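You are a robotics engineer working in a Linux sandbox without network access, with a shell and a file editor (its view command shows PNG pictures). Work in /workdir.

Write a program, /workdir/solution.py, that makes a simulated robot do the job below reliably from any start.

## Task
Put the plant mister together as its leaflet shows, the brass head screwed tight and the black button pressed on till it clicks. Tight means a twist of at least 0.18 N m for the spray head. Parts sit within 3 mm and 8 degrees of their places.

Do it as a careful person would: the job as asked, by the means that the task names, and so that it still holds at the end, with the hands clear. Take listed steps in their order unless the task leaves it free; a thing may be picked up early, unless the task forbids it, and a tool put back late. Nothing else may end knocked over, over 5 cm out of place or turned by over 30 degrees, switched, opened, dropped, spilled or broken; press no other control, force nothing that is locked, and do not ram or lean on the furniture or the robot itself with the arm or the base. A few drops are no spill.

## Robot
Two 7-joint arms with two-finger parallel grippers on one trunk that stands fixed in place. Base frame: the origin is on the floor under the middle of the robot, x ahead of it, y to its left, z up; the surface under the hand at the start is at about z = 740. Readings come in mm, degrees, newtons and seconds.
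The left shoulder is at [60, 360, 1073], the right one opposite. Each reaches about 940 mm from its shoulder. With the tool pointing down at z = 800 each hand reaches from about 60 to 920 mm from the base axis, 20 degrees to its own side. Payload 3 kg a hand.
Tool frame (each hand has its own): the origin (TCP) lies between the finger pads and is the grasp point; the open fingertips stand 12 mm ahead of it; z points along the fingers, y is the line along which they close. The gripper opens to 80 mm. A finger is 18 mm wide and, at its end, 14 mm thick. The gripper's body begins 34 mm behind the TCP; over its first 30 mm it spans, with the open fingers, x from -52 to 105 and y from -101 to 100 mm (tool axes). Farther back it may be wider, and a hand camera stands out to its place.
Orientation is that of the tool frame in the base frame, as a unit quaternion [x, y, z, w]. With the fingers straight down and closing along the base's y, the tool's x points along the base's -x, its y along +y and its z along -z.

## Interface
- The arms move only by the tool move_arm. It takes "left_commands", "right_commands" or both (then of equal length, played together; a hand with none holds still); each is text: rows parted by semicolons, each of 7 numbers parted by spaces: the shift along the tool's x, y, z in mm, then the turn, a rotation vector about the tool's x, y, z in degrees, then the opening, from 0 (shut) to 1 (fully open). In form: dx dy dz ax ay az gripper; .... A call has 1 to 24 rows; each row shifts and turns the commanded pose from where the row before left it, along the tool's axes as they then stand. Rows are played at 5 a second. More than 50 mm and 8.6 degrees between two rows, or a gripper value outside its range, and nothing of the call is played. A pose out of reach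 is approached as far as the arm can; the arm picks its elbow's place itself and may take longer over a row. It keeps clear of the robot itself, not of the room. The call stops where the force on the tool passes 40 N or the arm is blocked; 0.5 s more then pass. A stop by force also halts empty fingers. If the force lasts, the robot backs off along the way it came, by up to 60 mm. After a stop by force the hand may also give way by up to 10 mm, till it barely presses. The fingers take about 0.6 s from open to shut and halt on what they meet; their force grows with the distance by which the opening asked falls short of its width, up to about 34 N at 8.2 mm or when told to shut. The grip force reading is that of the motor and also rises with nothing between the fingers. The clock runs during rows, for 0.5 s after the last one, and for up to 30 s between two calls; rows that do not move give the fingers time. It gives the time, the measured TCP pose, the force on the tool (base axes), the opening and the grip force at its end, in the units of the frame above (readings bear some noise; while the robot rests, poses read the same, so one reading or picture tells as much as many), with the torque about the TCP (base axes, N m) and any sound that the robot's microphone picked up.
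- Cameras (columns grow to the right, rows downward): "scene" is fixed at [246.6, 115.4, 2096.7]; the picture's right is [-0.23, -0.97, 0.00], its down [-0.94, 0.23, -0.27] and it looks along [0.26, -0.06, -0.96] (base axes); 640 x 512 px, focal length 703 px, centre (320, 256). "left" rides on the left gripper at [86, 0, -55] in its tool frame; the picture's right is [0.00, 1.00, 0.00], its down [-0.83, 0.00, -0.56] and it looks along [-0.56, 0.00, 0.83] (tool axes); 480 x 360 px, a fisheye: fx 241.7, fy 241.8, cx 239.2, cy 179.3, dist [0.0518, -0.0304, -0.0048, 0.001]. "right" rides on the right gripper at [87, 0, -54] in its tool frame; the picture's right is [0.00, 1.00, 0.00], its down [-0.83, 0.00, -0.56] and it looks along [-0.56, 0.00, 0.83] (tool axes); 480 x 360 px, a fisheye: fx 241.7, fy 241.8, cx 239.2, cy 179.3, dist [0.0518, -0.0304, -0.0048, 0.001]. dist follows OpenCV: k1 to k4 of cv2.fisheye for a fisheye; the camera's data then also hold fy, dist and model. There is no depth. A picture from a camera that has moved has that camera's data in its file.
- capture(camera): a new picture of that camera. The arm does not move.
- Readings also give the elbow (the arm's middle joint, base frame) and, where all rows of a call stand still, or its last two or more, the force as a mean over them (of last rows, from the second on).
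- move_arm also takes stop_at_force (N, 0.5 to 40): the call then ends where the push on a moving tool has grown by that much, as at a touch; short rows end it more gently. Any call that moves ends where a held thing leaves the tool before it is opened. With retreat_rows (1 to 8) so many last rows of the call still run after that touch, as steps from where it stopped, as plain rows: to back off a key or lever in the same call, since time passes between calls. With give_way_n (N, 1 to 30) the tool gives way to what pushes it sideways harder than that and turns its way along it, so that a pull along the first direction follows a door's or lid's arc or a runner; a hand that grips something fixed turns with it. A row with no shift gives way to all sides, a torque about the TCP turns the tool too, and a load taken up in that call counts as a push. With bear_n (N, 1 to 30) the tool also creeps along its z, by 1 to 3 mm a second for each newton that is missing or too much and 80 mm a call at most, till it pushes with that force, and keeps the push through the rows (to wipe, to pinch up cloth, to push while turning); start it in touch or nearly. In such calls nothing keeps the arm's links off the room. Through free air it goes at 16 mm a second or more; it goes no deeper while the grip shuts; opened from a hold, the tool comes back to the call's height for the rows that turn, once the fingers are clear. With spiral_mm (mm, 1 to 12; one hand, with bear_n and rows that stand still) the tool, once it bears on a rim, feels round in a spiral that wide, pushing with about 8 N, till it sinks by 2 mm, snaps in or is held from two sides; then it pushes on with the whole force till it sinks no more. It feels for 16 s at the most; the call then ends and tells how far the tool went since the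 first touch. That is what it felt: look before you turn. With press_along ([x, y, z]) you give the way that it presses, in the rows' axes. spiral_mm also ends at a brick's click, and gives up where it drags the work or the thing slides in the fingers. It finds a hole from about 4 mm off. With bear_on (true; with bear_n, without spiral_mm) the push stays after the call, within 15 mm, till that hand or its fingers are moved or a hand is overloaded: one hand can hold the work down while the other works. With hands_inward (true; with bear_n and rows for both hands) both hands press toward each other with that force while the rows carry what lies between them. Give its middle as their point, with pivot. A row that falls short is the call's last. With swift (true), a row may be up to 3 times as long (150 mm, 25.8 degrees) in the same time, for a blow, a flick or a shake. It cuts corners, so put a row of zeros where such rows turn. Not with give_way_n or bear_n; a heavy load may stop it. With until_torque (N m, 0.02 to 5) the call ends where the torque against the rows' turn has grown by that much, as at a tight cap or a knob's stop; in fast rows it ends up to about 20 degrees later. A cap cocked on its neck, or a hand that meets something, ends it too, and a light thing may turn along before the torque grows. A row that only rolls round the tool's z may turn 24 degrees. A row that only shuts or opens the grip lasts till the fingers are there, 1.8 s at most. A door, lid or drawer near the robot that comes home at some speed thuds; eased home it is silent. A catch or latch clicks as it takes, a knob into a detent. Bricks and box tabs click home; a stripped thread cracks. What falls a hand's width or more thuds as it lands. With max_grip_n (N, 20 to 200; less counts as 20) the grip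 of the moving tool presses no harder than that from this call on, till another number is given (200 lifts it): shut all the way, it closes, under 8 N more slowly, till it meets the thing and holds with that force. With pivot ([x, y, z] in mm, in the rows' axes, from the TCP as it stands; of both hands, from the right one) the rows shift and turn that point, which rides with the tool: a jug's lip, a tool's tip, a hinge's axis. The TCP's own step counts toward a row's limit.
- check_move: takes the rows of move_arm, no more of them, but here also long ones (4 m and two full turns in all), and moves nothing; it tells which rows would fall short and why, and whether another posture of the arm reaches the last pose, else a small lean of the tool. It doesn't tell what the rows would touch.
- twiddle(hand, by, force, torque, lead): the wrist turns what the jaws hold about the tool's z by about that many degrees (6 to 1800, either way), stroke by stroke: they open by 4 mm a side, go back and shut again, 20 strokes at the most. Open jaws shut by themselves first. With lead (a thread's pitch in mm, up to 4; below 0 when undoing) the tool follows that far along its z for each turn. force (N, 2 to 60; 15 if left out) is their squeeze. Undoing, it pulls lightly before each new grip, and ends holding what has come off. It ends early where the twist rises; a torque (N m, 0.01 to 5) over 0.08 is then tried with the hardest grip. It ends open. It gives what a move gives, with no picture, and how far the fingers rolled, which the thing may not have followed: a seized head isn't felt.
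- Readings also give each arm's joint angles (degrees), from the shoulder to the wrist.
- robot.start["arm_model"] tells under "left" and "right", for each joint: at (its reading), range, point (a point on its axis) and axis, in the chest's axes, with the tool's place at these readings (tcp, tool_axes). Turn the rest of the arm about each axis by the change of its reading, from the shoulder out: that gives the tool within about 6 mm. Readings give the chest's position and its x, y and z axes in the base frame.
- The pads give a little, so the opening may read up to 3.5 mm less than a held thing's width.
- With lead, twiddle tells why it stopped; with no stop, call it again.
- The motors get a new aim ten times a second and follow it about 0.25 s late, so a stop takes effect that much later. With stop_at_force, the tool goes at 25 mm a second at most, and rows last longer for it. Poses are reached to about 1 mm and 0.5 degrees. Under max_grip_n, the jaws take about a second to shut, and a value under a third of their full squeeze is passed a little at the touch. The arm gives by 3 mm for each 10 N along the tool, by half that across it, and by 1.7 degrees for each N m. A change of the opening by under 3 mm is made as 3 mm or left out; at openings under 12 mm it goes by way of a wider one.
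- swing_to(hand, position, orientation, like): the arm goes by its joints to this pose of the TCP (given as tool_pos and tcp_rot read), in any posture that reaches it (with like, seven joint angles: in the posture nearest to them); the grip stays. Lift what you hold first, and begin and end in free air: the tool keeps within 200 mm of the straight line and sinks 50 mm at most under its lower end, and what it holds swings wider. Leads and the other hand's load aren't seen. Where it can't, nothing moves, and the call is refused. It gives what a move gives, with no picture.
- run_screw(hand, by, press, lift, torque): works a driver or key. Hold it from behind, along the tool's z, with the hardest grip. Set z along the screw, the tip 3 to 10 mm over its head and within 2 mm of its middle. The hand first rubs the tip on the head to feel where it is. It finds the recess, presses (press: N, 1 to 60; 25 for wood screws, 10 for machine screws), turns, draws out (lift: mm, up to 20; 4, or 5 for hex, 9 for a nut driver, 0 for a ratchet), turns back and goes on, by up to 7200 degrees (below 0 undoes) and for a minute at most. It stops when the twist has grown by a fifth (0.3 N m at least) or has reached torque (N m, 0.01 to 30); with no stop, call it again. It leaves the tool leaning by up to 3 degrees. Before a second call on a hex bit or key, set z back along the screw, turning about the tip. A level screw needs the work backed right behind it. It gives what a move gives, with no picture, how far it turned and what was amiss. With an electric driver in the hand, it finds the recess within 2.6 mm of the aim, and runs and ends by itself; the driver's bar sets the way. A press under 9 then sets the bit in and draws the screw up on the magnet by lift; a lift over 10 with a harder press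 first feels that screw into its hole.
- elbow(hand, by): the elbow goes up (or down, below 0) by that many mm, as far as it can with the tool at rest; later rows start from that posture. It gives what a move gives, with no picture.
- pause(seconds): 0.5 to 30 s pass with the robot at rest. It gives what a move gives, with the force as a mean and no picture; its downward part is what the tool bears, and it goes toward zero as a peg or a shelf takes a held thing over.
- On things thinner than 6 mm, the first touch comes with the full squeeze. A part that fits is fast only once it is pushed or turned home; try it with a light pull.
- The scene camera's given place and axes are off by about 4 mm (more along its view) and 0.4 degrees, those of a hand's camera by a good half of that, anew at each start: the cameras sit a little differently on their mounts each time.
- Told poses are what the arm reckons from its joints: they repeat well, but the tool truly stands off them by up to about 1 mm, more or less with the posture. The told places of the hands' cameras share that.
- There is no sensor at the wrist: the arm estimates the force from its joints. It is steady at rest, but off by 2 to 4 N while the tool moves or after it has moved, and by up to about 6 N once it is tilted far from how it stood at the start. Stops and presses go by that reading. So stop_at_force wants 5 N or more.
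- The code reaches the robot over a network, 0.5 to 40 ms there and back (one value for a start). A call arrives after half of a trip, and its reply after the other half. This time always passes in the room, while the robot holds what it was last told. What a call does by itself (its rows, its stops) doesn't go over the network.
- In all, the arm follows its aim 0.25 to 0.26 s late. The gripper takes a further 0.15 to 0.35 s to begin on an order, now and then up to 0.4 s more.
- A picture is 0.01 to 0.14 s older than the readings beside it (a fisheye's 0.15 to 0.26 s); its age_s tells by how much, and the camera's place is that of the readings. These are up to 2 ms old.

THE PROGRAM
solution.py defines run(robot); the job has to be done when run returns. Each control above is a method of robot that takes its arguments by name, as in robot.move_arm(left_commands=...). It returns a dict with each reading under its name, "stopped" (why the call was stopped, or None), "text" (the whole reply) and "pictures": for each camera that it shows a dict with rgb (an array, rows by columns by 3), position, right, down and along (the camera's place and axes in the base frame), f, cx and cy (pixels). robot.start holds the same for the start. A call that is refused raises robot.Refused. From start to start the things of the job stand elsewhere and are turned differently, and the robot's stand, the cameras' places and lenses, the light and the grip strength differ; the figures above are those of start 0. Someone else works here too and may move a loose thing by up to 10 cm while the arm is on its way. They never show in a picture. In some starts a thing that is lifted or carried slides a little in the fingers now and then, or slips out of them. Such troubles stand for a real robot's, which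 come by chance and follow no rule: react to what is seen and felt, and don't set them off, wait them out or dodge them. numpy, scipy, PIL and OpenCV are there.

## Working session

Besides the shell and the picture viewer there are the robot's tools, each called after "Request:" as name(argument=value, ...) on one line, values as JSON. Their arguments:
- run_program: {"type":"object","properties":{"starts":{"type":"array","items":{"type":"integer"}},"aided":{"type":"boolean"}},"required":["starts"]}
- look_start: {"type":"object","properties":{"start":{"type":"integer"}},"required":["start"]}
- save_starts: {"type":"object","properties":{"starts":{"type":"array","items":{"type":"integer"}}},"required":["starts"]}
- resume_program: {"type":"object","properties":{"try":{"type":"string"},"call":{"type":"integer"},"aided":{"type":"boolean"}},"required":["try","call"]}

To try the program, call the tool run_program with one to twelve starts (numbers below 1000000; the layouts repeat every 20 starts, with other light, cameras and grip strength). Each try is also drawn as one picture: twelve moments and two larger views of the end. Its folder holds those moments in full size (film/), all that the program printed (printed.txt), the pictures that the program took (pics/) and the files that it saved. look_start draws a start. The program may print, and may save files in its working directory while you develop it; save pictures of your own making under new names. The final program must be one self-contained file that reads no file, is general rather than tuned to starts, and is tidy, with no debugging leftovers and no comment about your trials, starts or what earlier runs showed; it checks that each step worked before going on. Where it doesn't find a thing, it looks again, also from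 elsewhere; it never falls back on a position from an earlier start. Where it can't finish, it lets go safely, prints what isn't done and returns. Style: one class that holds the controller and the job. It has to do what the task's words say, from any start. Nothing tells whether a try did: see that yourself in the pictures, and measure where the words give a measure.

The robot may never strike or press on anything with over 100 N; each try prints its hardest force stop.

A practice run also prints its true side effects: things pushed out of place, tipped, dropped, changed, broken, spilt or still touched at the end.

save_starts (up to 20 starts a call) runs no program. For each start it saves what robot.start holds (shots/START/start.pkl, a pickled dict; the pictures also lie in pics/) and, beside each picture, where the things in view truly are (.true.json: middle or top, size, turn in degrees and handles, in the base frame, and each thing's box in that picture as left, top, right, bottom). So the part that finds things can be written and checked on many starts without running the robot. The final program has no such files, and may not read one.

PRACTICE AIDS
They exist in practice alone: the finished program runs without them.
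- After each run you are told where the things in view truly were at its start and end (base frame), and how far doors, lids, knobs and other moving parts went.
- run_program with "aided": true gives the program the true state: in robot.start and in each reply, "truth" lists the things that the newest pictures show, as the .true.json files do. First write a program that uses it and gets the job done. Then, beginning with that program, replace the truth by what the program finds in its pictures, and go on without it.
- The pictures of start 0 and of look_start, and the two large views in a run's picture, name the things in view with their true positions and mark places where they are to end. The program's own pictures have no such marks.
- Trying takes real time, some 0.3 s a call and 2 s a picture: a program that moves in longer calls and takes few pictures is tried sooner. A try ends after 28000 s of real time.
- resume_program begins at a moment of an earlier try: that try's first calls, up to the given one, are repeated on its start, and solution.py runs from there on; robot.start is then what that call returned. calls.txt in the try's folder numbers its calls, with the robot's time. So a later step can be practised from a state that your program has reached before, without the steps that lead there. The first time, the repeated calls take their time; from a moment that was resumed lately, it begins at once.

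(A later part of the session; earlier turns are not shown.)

Request:
run_program(starts=[138,139,140,141,142,143,144,145,146,147,148,149])

```text
start 138: the program ran to its end; ended at 446 s after 319 calls; force stops 0; side effects: none; picture: runs/064_start138/film.png
truly, at the start (base frame, mm): mister bottle middle [699.0, 241.0, 797.0], turned -89.0 degrees; pump barrel middle [602.0, 214.0, 807.0], turned -87.0 degrees; pump spring middle [603.0, 165.0, 788.0], turned -87.0 degrees; pump plunger middle [605.0, 115.0, 793.0], turned -87.0 degrees; spray head middle [641.0, 47.0, 756.0], turned 1.0 degrees; thumb button middle [703.0, -295.0, 748.0], turned 118.0 degrees; pump parts holder middle [603.0, 165.0, 761.0], turned -87.0 degrees; corner post middle [537.0, -410.0, 819.0], turned 0.0 degrees; clear pane middle [687.0, -419.0, 803.0], turned 0.0 degrees; mister leaflet middle [937.0, -39.0, 873.0], turned -81.0 degrees; corner post middle [537.0, -460.0, 819.0], turned -90.0 degrees
truly, at the end (base frame, mm): mister bottle middle [524.0, 13.0, 797.0], turned 37.0 degrees; pump plunger middle [525.0, 12.0, 881.0], turned 33.0 degrees; spray head middle [534.0, 7.0, 861.0], turned 148.0 degrees; thumb button middle [525.0, 12.0, 911.0], turned -162.0 degrees; corner post middle [537.0, -460.0, 819.0], turned -90.0 degrees; corner post middle [537.0, -510.0, 819.0], turned -90.0 degrees; corner post middle [537.0, -410.0, 819.0], turned 0.0 degrees; corner post middle [537.0, -560.0, 819.0], turned -180.0 degrees; post holder middle [537.0, -485.0, 753.0], turned -90.0 degrees; clear pane middle [687.0, -463.0, 803.0], turned 0.0 degrees; clear pane middle [687.0, -507.0, 803.0], turned 0.0 degrees; clear pane middle [687.0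, -419.0, 803.0], turned 0.0 degrees; clear pane middle [687.0, -551.0, 803.0], turned 0.0 degrees; pane holder middle [687.0, -485.0, 753.0], turned -90.0 degrees
The mister is put together.

start 139: the program ran to its end; ended at 436 s after 317 calls; force stops 0; side effects: none; picture: runs/064_start139/film.png
truly, at the start (base frame, mm): mister bottle middle [701.0, -335.0, 797.0], turned 27.0 degrees; pump barrel middle [665.0, 38.0, 807.0], turned -72.0 degrees; pump spring middle [678.0, -9.0, 788.0], turned -72.0 degrees; pump plunger middle [694.0, -57.0, 793.0], turned -72.0 degrees; spray head middle [773.0, 71.0, 756.0], turned 100.0 degrees; thumb button middle [683.0, -183.0, 748.0], turned 83.0 degrees; corner post middle [587.0, -460.0, 819.0], turned 0.0 degrees; pump parts holder middle [678.0, -9.0, 761.0], turned -72.0 degrees; corner post middle [587.0, -510.0, 819.0], turned -90.0 degrees; corner post middle [587.0, -560.0, 819.0], turned -90.0 degrees; clear pane middle [737.0, -469.0, 803.0], turned 0.0 degrees; corner post middle [587.0, -610.0, 819.0], turned 180.0 degrees; mister leaflet middle [915.0, -65.0, 873.0], turned -89.0 degrees; post holder middle [587.0, -535.0, 753.0], turned -90.0 degrees; clear pane middle [737.0, -513.0, 803.0], turned 0.0 degrees; clear pane middle [737.0, -557.0, 803.0], turned 0.0 degrees
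truly, at the end (base frame, mm): mister bottle middle [554.0, -176.0, 797.0], turned -170.0 degrees; pump plunger middle [554.0, -176.0, 881.0], turned 15.0 degrees; spray head middle [564.0, -182.0, 861.0], turned 151.0 degrees; thumb button middle [554.0, -176.0, 911.0], turned 56.0 degrees; corner post middle [587.0, -460.0, 819.0], turned 0.0 degrees; corner post middle [587.0, -510.0, 819.0], turned -90.0 degrees; corner post middle [587.0, -560.0, 819.0], turned -90.0 degrees; corner post middle [587.0, -610.0, 819.0], turned 180.0 degrees; post holder middle [587.0, -535.0, 753.0], turned -90.0 degrees; clear pane middle [737.0, -469.0, 803.0], turned 0.0 degrees; clear pane middle [737.0, -513.0, 803.0], turned 0.0 degrees; clear pane middle [737.0, -557.0, 803.0], turned 0.0 degrees; clear pane middle [737.0, -601.0, 803.0], turned 0.0 degrees
The mister is put together.

start 140: the program ran to its end; ended at 395 s after 287 calls; force stops 0; side effects: none; picture: runs/064_start140/film.png
truly, at the start (base frame, mm): mister bottle middle [594.0, -36.0, 797.0], turned 178.0 degrees; pump barrel middle [649.0, 225.0, 807.0], turned -63.0 degrees; pump spring middle [669.0, 180.0, 788.0], turned -63.0 degrees; pump plunger middle [692.0, 136.0, 793.0], turned -63.0 degrees; spray head middle [522.0, -145.0, 756.0], turned 89.0 degrees; thumb button middle [753.0, 20.0, 748.0], turned -58.0 degrees; pump parts holder middle [669.0, 180.0, 761.0], turned -63.0 degrees; corner post middle [487.0, -310.0, 819.0], turned 0.0 degrees; mister leaflet middle [897.0, 98.0, 873.0], turned -92.0 degrees; corner post middle [487.0, -360.0, 819.0], turned -90.0 degrees; clear pane middle [637.0, -319.0, 803.0], turned 0.0 degrees; corner post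 middle [487.0, -410.0, 819.0], turned -90.0 degrees; clear pane middle [637.0, -363.0, 803.0], turned 0.0 degrees; clear pane middle [637.0, -407.0, 803.0], turned 0.0 degrees; corner post middle [487.0, -460.0, 819.0], turned 180.0 degrees; post holder middle [487.0, -385.0, 753.0], turned -90.0 degrees
truly, at the end (base frame, mm): mister bottle middle [602.0, -18.0, 797.0], turned -57.0 degrees; pump plunger middle [602.0, -19.0, 881.0], turned 31.0 degrees; spray head middle [613.0, -22.0, 861.0], turned 162.0 degrees; thumb button middle [602.0, -19.0, 911.0], turned -51.0 degrees; corner post middle [487.0, -460.0, 819.0], turned 180.0 degrees; corner post middle [487.0, -410.0, 819.0], turned -90.0 degrees; corner post middle [487.0, -360.0, 819.0], turned -90.0 degrees; corner post middle [487.0, -310.0, 819.0], turned 0.0 degrees; post holder middle [487.0, -385.0, 753.0], turned -90.0 degrees; clear pane middle [637.0, -451.0, 803.0], turned 0.0 degrees; clear pane middle [637.0, -407.0, 803.0], turned 0.0 degrees; clear pane middle [637.0, -363.0, 803.0], turned 0.0 degrees; clear pane middle [637.0, -319.0, 803.0], turned 0.0 degrees; pane holder middle [637.0, -385.0, 753.0], turned -90.0 degrees
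The mister is put together.

start 141: the program ran to its end; ended at 432 s after 305 calls; force stops 0; side effects: none; picture: runs/064_start141/film.png
truly, at the start (base frame, mm): mister bottle middle [600.0, 149.0, 797.0], turned -120.0 degrees; pump barrel middle [724.0, 272.0, 807.0], turned -70.0 degrees; pump spring middle [739.0, 225.0, 788.0], turned -70.0 degrees; pump plunger middle [756.0, 178.0, 793.0], turned -70.0 degrees; spray head middle [723.0, -47.0, 756.0], turned -161.0 degrees; thumb button middle [789.0, -202.0, 748.0], turned -87.0 degrees; pump parts holder middle [739.0, 225.0, 761.0], turned -70.0 degrees; corner post middle [587.0, -360.0, 819.0], turned 0.0 degrees; corner post middle [587.0, -410.0, 819.0], turned -90.0 degrees
truly, at the end (base frame, mm): mister bottle middle [609.0, 161.0, 797.0], turned -136.0 degrees; pump plunger middle [609.0, 161.0, 881.0], turned 1.0 degrees; spray head middle [620.0, 161.0, 861.0], turned -180.0 degrees; thumb button middle [609.0, 161.0, 911.0], turned -69.0 degrees; corner post middle [587.0, -460.0, 819.0], turned -90.0 degrees; corner post middle [587.0, -510.0, 819.0], turned -180.0 degrees; corner post middle [587.0, -410.0, 819.0], turned -90.0 degrees; corner post middle [587.0, -360.0, 819.0], turned 0.0 degrees; post holder middle [587.0, -435.0, 753.0], turned -90.0 degrees; clear pane middle [737.0, -501.0, 803.0], turned 0.0 degrees; clear pane middle [737.0, -457.0, 803.0], turned 0.0 degrees; clear pane middle [737.0, -413.0, 803.0], turned 0.0 degrees; clear pane middle [737.0, -369.0, 803.0], turned 0.0 degrees
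The mister is put together.

start 142: the program ran to its end; ended at 489 s after 356 calls; force stops 0; side effects: none; picture: runs/064_start142/film.png
truly, at the start (base frame, mm): mister bottle middle [626.0, -205.0, 797.0], turned -109.0 degrees; pump barrel middle [649.0, -22.0, 807.0], turned -86.0 degrees; pump spring middle [651.0, -71.0, 788.0], turned -86.0 degrees; pump plunger middle [654.0, -121.0, 793.0], turned -86.0 degrees; spray head middle [550.0, -299.0, 756.0], turned 178.0 degrees; thumb button middle [561.0, -68.0, 748.0], turned 161.0 degrees; corner post middle [487.0, -510.0, 819.0], turned 0.0 degrees; corner post middle [487.0, -560.0, 819.0], turned -90.0 degrees; corner post middle [487.0, -610.0, 819.0], turned -90.0 degrees; clear pane middle [637.0, -519.0, 803.0], turned 0.0 degrees; clear pane middle [637.0, -563.0, 803.0], turned 0.0 degrees; corner post middle [487.0, -660.0, 819.0], turned -180.0 degrees; pump parts holder middle [651.0, -71.0, 761.0], turned -86.0 degrees; post holder middle [487.0, -585.0, 753.0], turned -90.0 degrees; clear pane middle [637.0, -607.0, 803.0], turned 0.0 degrees; clear pane middle [637.0, -651.0, 803.0], turned 0.0 degrees
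truly, at the end (base frame, mm): mister bottle middle [505.0, -165.0, 797.0], turned -161.0 degrees; pump plunger middle [506.0, -165.0, 881.0], turned -159.0 degrees; spray head middle [515.0, -170.0, 861.0], turned 149.0 degrees; thumb button middle [506.0, -165.0, 911.0], turned 125.0 degrees; corner post middle [487.0, -510.0, 819.0], turned 0.0 degrees; corner post middle [487.0, -560.0, 819.0], turned -90.0 degrees; corner post middle [487.0, -610.0, 819.0], turned -90.0 degrees; corner post middle [487.0, -660.0, 819.0], turned -180.0 degrees; post holder middle [487.0, -585.0, 753.0], turned -90.0 degrees; clear pane middle [637.0, -519.0, 803.0], turned 0.0 degrees; clear pane middle [637.0, -563.0, 803.0], turned 0.0 degrees; clear pane middle [637.0, -607.0, 803.0], turned 0.0 degrees; clear pane middle [637.0, -651.0, 803.0], turned 0.0 degrees; pane holder middle [637.0, -585.0, 753.0], turned -90.0 degrees
Trying again: the right hand was stopped: stopped in row 4 (right hand): the held thing left the tool; the commanded pose is now the measured one.
The mister is put together.

start 143: the program ran to its end; ended at 416 s after 302 calls; force stops 0; side effects: none; picture: runs/064_start143/film.png
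truly, at the start (base frame, mm): mister bottle middle [487.0, 133.0, 797.0], turned 14.0 degrees; pump barrel middle [667.0, 137.0, 807.0], turned -105.0 degrees; pump spring middle [653.0, 90.0, 788.0], turned -105.0 degrees; pump plunger middle [640.0, 41.0, 793.0], turned -105.0 degrees; spray head middle [691.0, -55.0, 756.0], turned -86.0 degrees; thumb button middle [650.0, -134.0, 748.0], turned 70.0 degrees; corner post middle [537.0, -360.0, 819.0], turned 0.0 degrees; corner post middle [537.0, -410.0, 819.0], turned -90.0 degrees; clear pane middle [687.0, -369.0, 803.0], turned 0.0 degrees; pump parts holder middle [653.0, 90.0, 761.0], turned -105.0 degrees; clear pane middle [687.0, -413.0, 803.0], turned 0.0 degrees; corner post middle [537.0, -460.0, 819.0], turned -90.0 degrees; mister leaflet middle [891.0, 20.0, 873.0], turned -90.0 degrees
truly, at the end (base frame, mm): mister bottle middle [498.0, 138.0, 797.0], turned -42.0 degrees; pump plunger middle [498.0, 139.0, 881.0], turned -3.0 degrees; spray head middle [509.0, 136.0, 861.0], turned 171.0 degrees; thumb button middle [498.0, 139.0, 911.0], turned 85.0 degrees; corner post middle [537.0, -460.0, 819.0], turned -90.0 degrees; corner post middle [537.0, -510.0, 819.0], turned -180.0 degrees; corner post middle [537.0, -410.0, 819.0], turned -90.0 degrees; corner post middle [537.0, -360.0, 819.0], turned 0.0 degrees; post holder middle [537.0, -435.0, 753.0], turned -90.0 degrees; clear pane middle [687.0, -501.0, 803.0], turned 0.0 degrees; clear pane middle [687.0, -457.0, 803.0], turned 0.0 degrees; clear pane middle [687.0, -413.0, 803.0], turned 0.0 degrees; clear pane middle [687.0, -369.0, 803.0], turned 0.0 degrees; pane holder middle [687.0, -435.0, 753.0], turned -90.0 degrees
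The mister is put together.

start 144: the program ran to its end; ended at 587 s after 392 calls; force stops 0; side effects: none; picture: runs/064_start144/film.png
truly, at the start (base frame, mm): mister bottle middle [685.0, 141.0, 797.0], turned -60.0 degrees; pump barrel middle [646.0, 41.0, 807.0], turned -108.0 degrees; pump spring middle [629.0, -5.0, 788.0], turned -108.0 degrees; pump plunger middle [614.0, -53.0, 793.0], turned -108.0 degrees; spray head middle [668.0, -158.0, 756.0], turned 61.0 degrees; thumb button middle [447.0, -66.0, 748.0], turned 96.0 degrees; pump parts holder middle [629.0, -5.0, 761.0], turned -108.0 degrees; corner post middle [487.0, -460.0, 819.0], turned 0.0 degrees
truly, at the end (base frame, mm): mister bottle middle [569.0, 174.0, 797.0], turned 134.0 degrees; pump plunger middle [570.0, 174.0, 881.0], turned 48.0 degrees; spray head middle [580.0, 176.0, 861.0], turned -171.0 degrees; thumb button middle [569.0, 174.0, 911.0], turned 110.0 degrees; corner post middle [487.0, -460.0, 819.0], turned 0.0 degrees; corner post middle [487.0, -510.0, 819.0], turned -90.0 degrees; corner post middle [487.0, -560.0, 819.0], turned -90.0 degrees; corner post middle [487.0, -610.0, 819.0], turned -180.0 degrees; post holder middle [487.0, -535.0, 753.0], turned -90.0 degrees; clear pane middle [637.0, -469.0, 803.0], turned 0.0 degrees; clear pane middle [637.0, -513.0, 803.0], turned 0.0 degrees; clear pane middle [637.0, -557.0, 803.0], turned 0.0 degrees; clear pane middle [637.0, -601.0, 803.0], turned 0.0 degrees; pane holder middle [637.0, -535.0, 753.0], turned -90.0 degrees
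Trying again: the left hand was stopped: stopped in row 2 (left hand): the held thing left the tool; the commanded pose is now the measured one.
The mister is put together.

start 145: the program ran to its end; ended at 482 s after 346 calls; force stops 0; side effects: none; picture: runs/064_start145/film.png
truly, at the start (base frame, mm): mister bottle middle [473.0, 182.0, 797.0], turned -9.0 degrees; pump barrel middle [639.0, 121.0, 807.0], turned -86.0 degrees; pump spring middle [642.0, 71.0, 788.0], turned -86.0 degrees; pump plunger middle [645.0, 22.0, 793.0], turned -86.0 degrees; spray head middle [484.0, 13.0, 756.0], turned 171.0 degrees; thumb button middle [558.0, -37.0, 748.0], turned 146.0 degrees
truly, at the end (base frame, mm): mister bottle middle [512.0, 186.0, 797.0], turned -7.0 degrees; pump plunger middle [512.0, 185.0, 881.0], turned -76.0 degrees; spray head middle [523.0, 185.0, 861.0], turned 176.0 degrees; thumb button middle [512.0, 185.0, 911.0], turned 168.0 degrees; corner post middle [487.0, -460.0, 819.0], turned -90.0 degrees; corner post middle [487.0, -510.0, 819.0], turned 180.0 degrees; corner post middle [487.0, -410.0, 819.0], turned -90.0 degrees; corner post middle [487.0, -360.0, 819.0], turned 0.0 degrees; post holder middle [487.0, -435.0, 753.0], turned -90.0 degrees; clear pane middle [637.0, -501.0, 803.0], turned 0.0 degrees; clear pane middle [637.0, -457.0, 803.0], turned 0.0 degrees; clear pane middle [637.0, -413.0, 803.0], turned 0.0 degrees; clear pane middle [637.0, -369.0, 803.0], turned 0.0 degrees; pane holder middle [637.0, -435.0, 753.0], turned -90.0 degrees
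The mister is put together.

start 146: the program ran to its end; ended at 412 s after 290 calls; force stops 0; side effects: none; picture: runs/064_start146/film.png
truly, at the start (base frame, mm): mister bottle middle [500.0, -18.0, 797.0], turned 111.0 degrees; pump barrel middle [648.0, 117.0, 807.0], turned -113.0 degrees; pump spring middle [628.0, 72.0, 788.0], turned -113.0 degrees; pump plunger middle [608.0, 26.0, 793.0], turned -113.0 degrees; spray head middle [534.0, -124.0, 756.0], turned -167.0 degrees; thumb button middle [593.0, -258.0, 748.0], turned 31.0 degrees; pump parts holder middle [628.0, 72.0, 761.0], turned -113.0 degrees; corner post middle [487.0, -460.0, 819.0], turned 0.0 degrees; corner post middle [487.0, -510.0, 819.0], turned -90.0 degrees; clear pane middle [637.0, -469.0, 803.0], turned 0.0 degrees; clear pane middle [637.0, -513.0, 803.0], turned 0.0 degrees; corner post middle [487.0, -560.0, 819.0], turned -90.0 degrees; post holder middle [487.0, -535.0, 753.0], turned -90.0 degrees; clear pane middle [637.0, -557.0, 803.0], turned 0.0 degrees
truly, at the end (base frame, mm): mister bottle middle [521.0, -5.0, 797.0], turned 124.0 degrees; pump plunger middle [521.0, -5.0, 881.0], turned -15.0 degrees; spray head middle [531.0, -9.0, 861.0], turned 162.0 degrees; thumb button middle [521.0, -5.0, 911.0], turned 43.0 degrees; corner post middle [487.0, -460.0, 819.0], turned 0.0 degrees; corner post middle [487.0, -510.0, 819.0], turned -90.0 degrees; corner post middle [487.0, -560.0, 819.0], turned -90.0 degrees; corner post middle [487.0, -610.0, 819.0], turned -180.0 degrees; post holder middle [487.0, -535.0, 753.0], turned -90.0 degrees; clear pane middle [637.0, -469.0, 803.0], turned 0.0 degrees; clear pane middle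 [637.0, -513.0, 803.0], turned 0.0 degrees; clear pane middle [637.0, -557.0, 803.0], turned 0.0 degrees; clear pane middle [637.0, -601.0, 803.0], turned 0.0 degrees; pane holder middle [637.0, -535.0, 753.0], turned -90.0 degrees
The mister is put together.

start 147: the program ran to its end; ended at 417 s after 310 calls; force stops 0; side effects: none; picture: runs/064_start147/film.png
truly, at the start (base frame, mm): mister bottle middle [598.0, -101.0, 797.0], turned 15.0 degrees; pump barrel middle [519.0, 89.0, 807.0], turned -67.0 degrees; pump spring middle [536.0, 43.0, 788.0], turned -67.0 degrees; pump plunger middle [555.0, -3.0, 793.0], turned -67.0 degrees; spray head middle [639.0, -324.0, 756.0], turned 3.0 degrees; thumb button middle [711.0, -132.0, 748.0], turned -47.0 degrees; corner post middle [487.0, -460.0, 819.0], turned 0.0 degrees; corner post middle [487.0, -510.0, 819.0], turned -90.0 degrees; corner post middle [487.0, -560.0, 819.0], turned -90.0 degrees; clear pane middle [637.0, -469.0, 803.0], turned 0.0 degrees; pump parts holder middle [536.0, 43.0, 761.0], turned -67.0 degrees; corner post middle [487.0, -610.0, 819.0], turned 180.0 degrees; clear pane middle [637.0, -513.0, 803.0], turned 0.0 degrees; post holder middle [487.0, -535.0, 753.0], turned -90.0 degrees; clear pane middle [637.0, -557.0, 803.0], turned 0.0 degrees; clear pane middle [637.0, -601.0, 803.0], turned 0.0 degrees
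truly, at the end (base frame, mm): mister bottle middle [552.0, -162.0, 797.0], turned 130.0 degrees; pump plunger middle [552.0, -162.0, 881.0], turned 74.0 degrees; spray head middle [562.0, -167.0, 861.0], turned 156.0 degrees; thumb button middle [552.0, -162.0, 911.0], turned -59.0 degrees; corner post middle [487.0, -460.0, 819.0], turned 0.0 degrees; corner post middle [487.0, -510.0, 819.0], turned -90.0 degrees; corner post middle [487.0, -560.0, 819.0], turned -90.0 degrees; corner post middle [487.0, -610.0, 819.0], turned 180.0 degrees; post holder middle [487.0, -535.0, 753.0], turned -90.0 degrees; clear pane middle [637.0, -469.0, 803.0], turned 0.0 degrees; clear pane middle [637.0, -513.0, 803.0], turned 0.0 degrees; clear pane middle [637.0, -557.0, 803.0], turned 0.0 degrees; clear pane middle [637.0, -601.0, 803.0], turned 0.0 degrees; pane holder middle [637.0, -535.0, 753.0], turned -90.0 degrees
The mister is put together.

start 148: the program ran to its end; ended at 424 s after 307 calls; force stops 0; side effects: none; picture: runs/064_start148/film.png
truly, at the start (base frame, mm): mister bottle middle [668.0, 62.0, 797.0], turned -125.0 degrees; pump barrel middle [741.0, 259.0, 807.0], turned -105.0 degrees; pump spring middle [727.0, 212.0, 788.0], turned -105.0 degrees; pump plunger middle [714.0, 164.0, 793.0], turned -105.0 degrees; spray head middle [531.0, -107.0, 756.0], turned -113.0 degrees; thumb button middle [577.0, -3.0, 748.0], turned -99.0 degrees; corner post middle [587.0, -360.0, 819.0], turned 0.0 degrees; corner post middle [587.0, -410.0, 819.0], turned -90.0 degrees; pump parts holder middle [727.0, 212.0, 761.0], turned -105.0 degrees; clear pane middle [737.0, -369.0, 803.0], turned 0.0 degrees; corner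 post middle [587.0, -460.0, 819.0], turned -90.0 degrees; clear pane middle [737.0, -413.0, 803.0], turned 0.0 degrees; post holder middle [587.0, -435.0, 753.0], turned -90.0 degrees; corner post middle [587.0, -510.0, 819.0], turned -180.0 degrees; clear pane middle [737.0, -457.0, 803.0], turned 0.0 degrees; pane holder middle [737.0, -435.0, 753.0], turned -90.0 degrees
truly, at the end (base frame, mm): mister bottle middle [683.0, 81.0, 797.0], turned 76.0 degrees; pump plunger middle [683.0, 81.0, 881.0], turned -39.0 degrees; spray head middle [694.0, 80.0, 861.0], turned 178.0 degrees; thumb button middle [683.0, 81.0, 911.0], turned -93.0 degrees; corner post middle [587.0, -460.0, 819.0], turned -90.0 degrees; corner post middle [587.0, -510.0, 819.0], turned -180.0 degrees; corner post middle [587.0, -410.0, 819.0], turned -90.0 degrees; corner post middle [587.0, -360.0, 819.0], turned 0.0 degrees; post holder middle [587.0, -435.0, 753.0], turned -90.0 degrees; clear pane middle [737.0, -501.0, 803.0], turned 0.0 degrees; clear pane middle [737.0, -457.0, 803.0], turned 0.0 degrees; clear pane middle [737.0, -413.0, 803.0], turned 0.0 degrees; clear pane middle [737.0, -369.0, 803.0], turned 0.0 degrees
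The mister is put together.

start 149: the program ran to its end; ended at 417 s after 306 calls; force stops 0; side effects: none; picture: runs/064_start149/film.png
truly, at the start (base frame, mm): mister bottle middle [654.0, -205.0, 797.0], turned -36.0 degrees; pump barrel middle [507.0, 82.0, 807.0], turned -114.0 degrees; pump spring middle [486.0, 37.0, 788.0], turned -114.0 degrees; pump plunger middle [466.0, -8.0, 793.0], turned -114.0 degrees; spray head middle [594.0, -298.0, 756.0], turned -28.0 degrees; thumb button middle [614.0, 7.0, 748.0], turned -119.0 degrees; corner post middle [487.0, -460.0, 819.0], turned 0.0 degrees; corner post middle [487.0, -510.0, 819.0], turned -90.0 degrees; corner post middle [487.0, -560.0, 819.0], turned -90.0 degrees; corner post middle [487.0, -610.0, 819.0], turned -180.0 degrees; clear pane middle [637.0, -469.0, 803.0], turned 0.0 degrees; post holder middle [487.0, -535.0, 753.0], turned -90.0 degrees; clear pane middle [637.0, -513.0, 803.0], turned 0.0 degrees; clear pane middle [637.0, -557.0, 803.0], turned 0.0 degrees; pump parts holder middle [486.0, 37.0, 761.0], turned -114.0 degrees; clear pane middle [637.0, -601.0, 803.0], turned 0.0 degrees
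truly, at the end (base frame, mm): mister bottle middle [589.0, -131.0, 797.0], turned 111.0 degrees; pump plunger middle [589.0, -131.0, 881.0], turned 114.0 degrees; spray head middle [597.0, -137.0, 861.0], turned 142.0 degrees; thumb button middle [589.0, -131.0, 911.0], turned 133.0 degrees; corner post middle [487.0, -460.0, 819.0], turned 0.0 degrees; corner post middle [487.0, -510.0, 819.0], turned -90.0 degrees; corner post middle [487.0, -560.0, 819.0], turned -90.0 degrees; corner post middle [487.0, -610.0, 819.0], turned -180.0 degrees; post holder middle [487.0, -535.0, 753.0], turned -90.0 degrees; clear pane middle [637.0, -469.0, 803.0], turned 0.0 degrees; clear pane middle [637.0, -513.0, 803.0], turned 0.0 degrees; clear pane middle [637.0, -557.0, 803.0], turned 0.0 degrees; clear pane middle [637.0, -601.0, 803.0], turned 0.0 degrees; pane holder middle [637.0, -535.0, 753.0], turned -90.0 degrees
The mister is put together.
```

```bash
cd /workdir; for s in 142 144 145; do echo $s $(ls runs/064_start$s/pics | grep png | grep -v 000_ | cut -c1-5 | tr '\n' ' '); done; cmp solution.py dev/main_063.py && cmp solution.py runs/064_start149/solution.py && echo same
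```

```text
142 004_l 008_l 014_r 017_r 022_r 025_r 040_r 046_r 050_r 058_r 067_r 073_r 077_r 087_r 099_r 103_r 108_r 116_r 125_r 130_r 134_r 146_l 150_l 155_r 159_r 164_r 169_r 175_r 185_r 193_r 196_r 209_r 223_r 238_r 252_r 266_r 280_r 294_r 307_r 320_r 330_l 338_r 371_l 374_l 382_l 391_l
144 004_l 008_l 013_r 016_r 025_l 029_l 033_l 037_l 043_r 046_r 052_l 056_l 069_l 073_l 078_r 081_r 088_l 094_l 100_l 117_l 123_l 126_l 134_l 144_l 149_l 153_l 160_l 171_l 176_l 179_l 187_l 196_l 204_r 207_r 216_r 224_r 229_r 243_r 257_r 271_r 285_r 299_r 312_r 326_r 340_r 353_r 362_l 371_r 404_l 407_l 416_l 426_l
145 006_l 009_l 016_r 019_r 028_l 031_l 046_l 052_l 055_l 065_l 076_l 082_l 086_l 096_l 107_l 112_l 115_l 124_l 133_l 139_l 142_l 151_l 160_l 170_r 184_r 199_r 213_r 227_r 242_r 256_r 270_r 284_r 293_l 301_r 337_l 341_l 346_l 349_l 353_r 356_r 363_l 366_l 373_l 383_l
same
```

View /workdir/runs/064_start144/film.png

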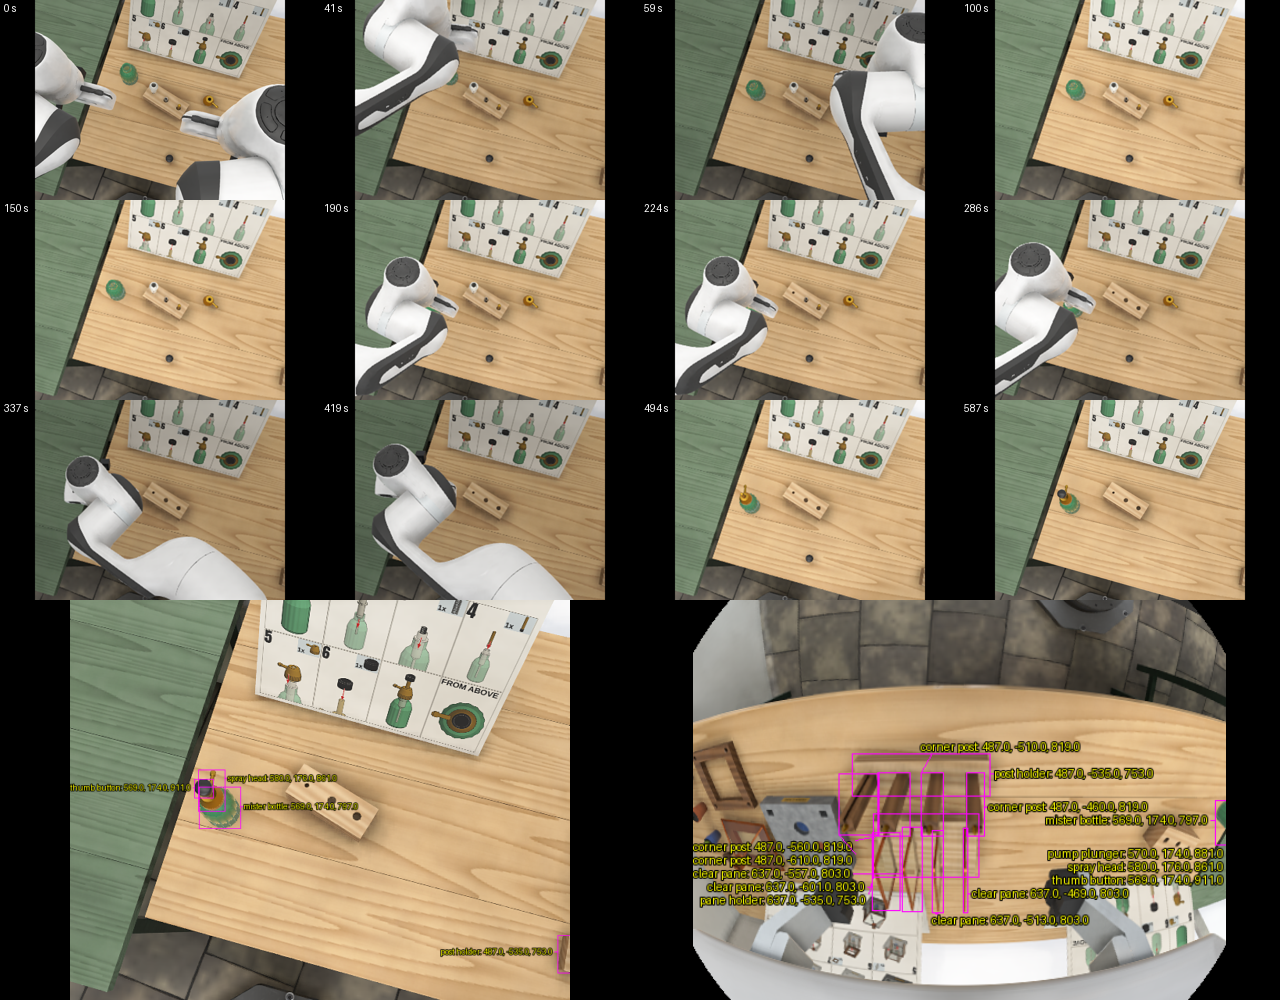

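```bash
cd /workdir/runs; python3 - <<'E'
import cv2,numpy as np
n=['064_start142/pics/134_right','064_start142/pics/164_right','064_start142/pics/391_left','064_start144/pics/056_left','064_start144/pics/088_left','064_start144/pics/426_left']
ims=[cv2.resize(cv2.imread(f'{k}.png'),(400,300)) for k in n]
cv2.imwrite('/tmp/a.png',np.vstack([np.hstack(ims[:3]),np.hstack(ims[3:])]))
E
cat 06[34]_start*/printed.txt | sort | uniq -c
```

```text
     24 The mister is put together.
      1 Trying again: the left hand was stopped: stopped in row 2 (left hand): the held thing left the tool; the commanded pose is now the measured one.
      1 Trying again: the right hand was stopped: stopped in row 4 (right hand): the held thing left the tool; the commanded pose is now the measured one.
```

View /tmp/a.png

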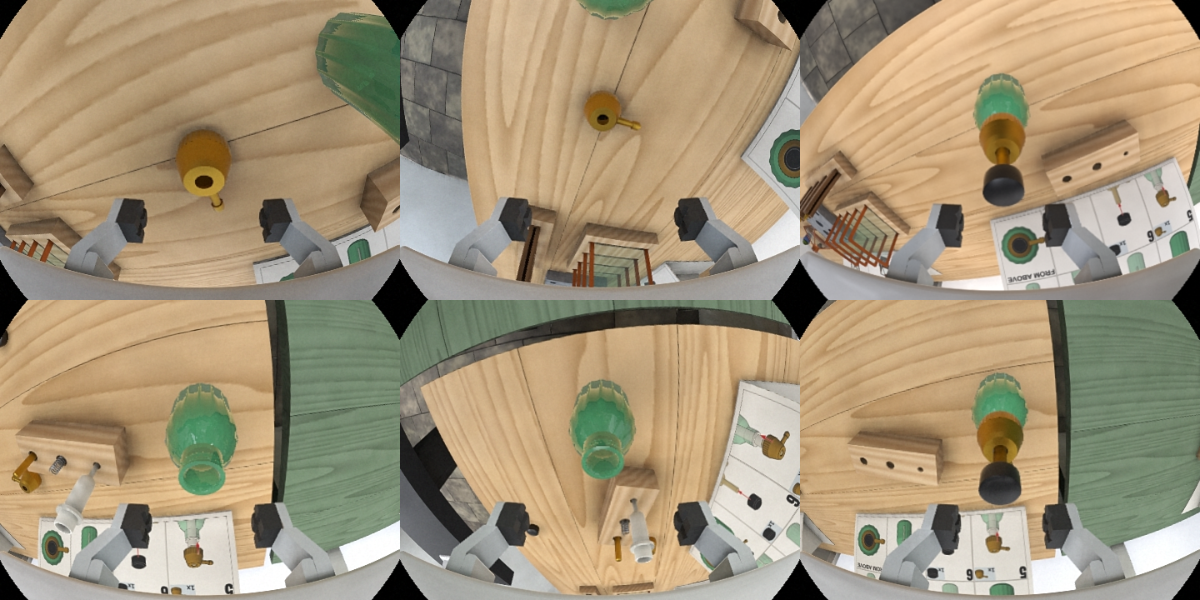

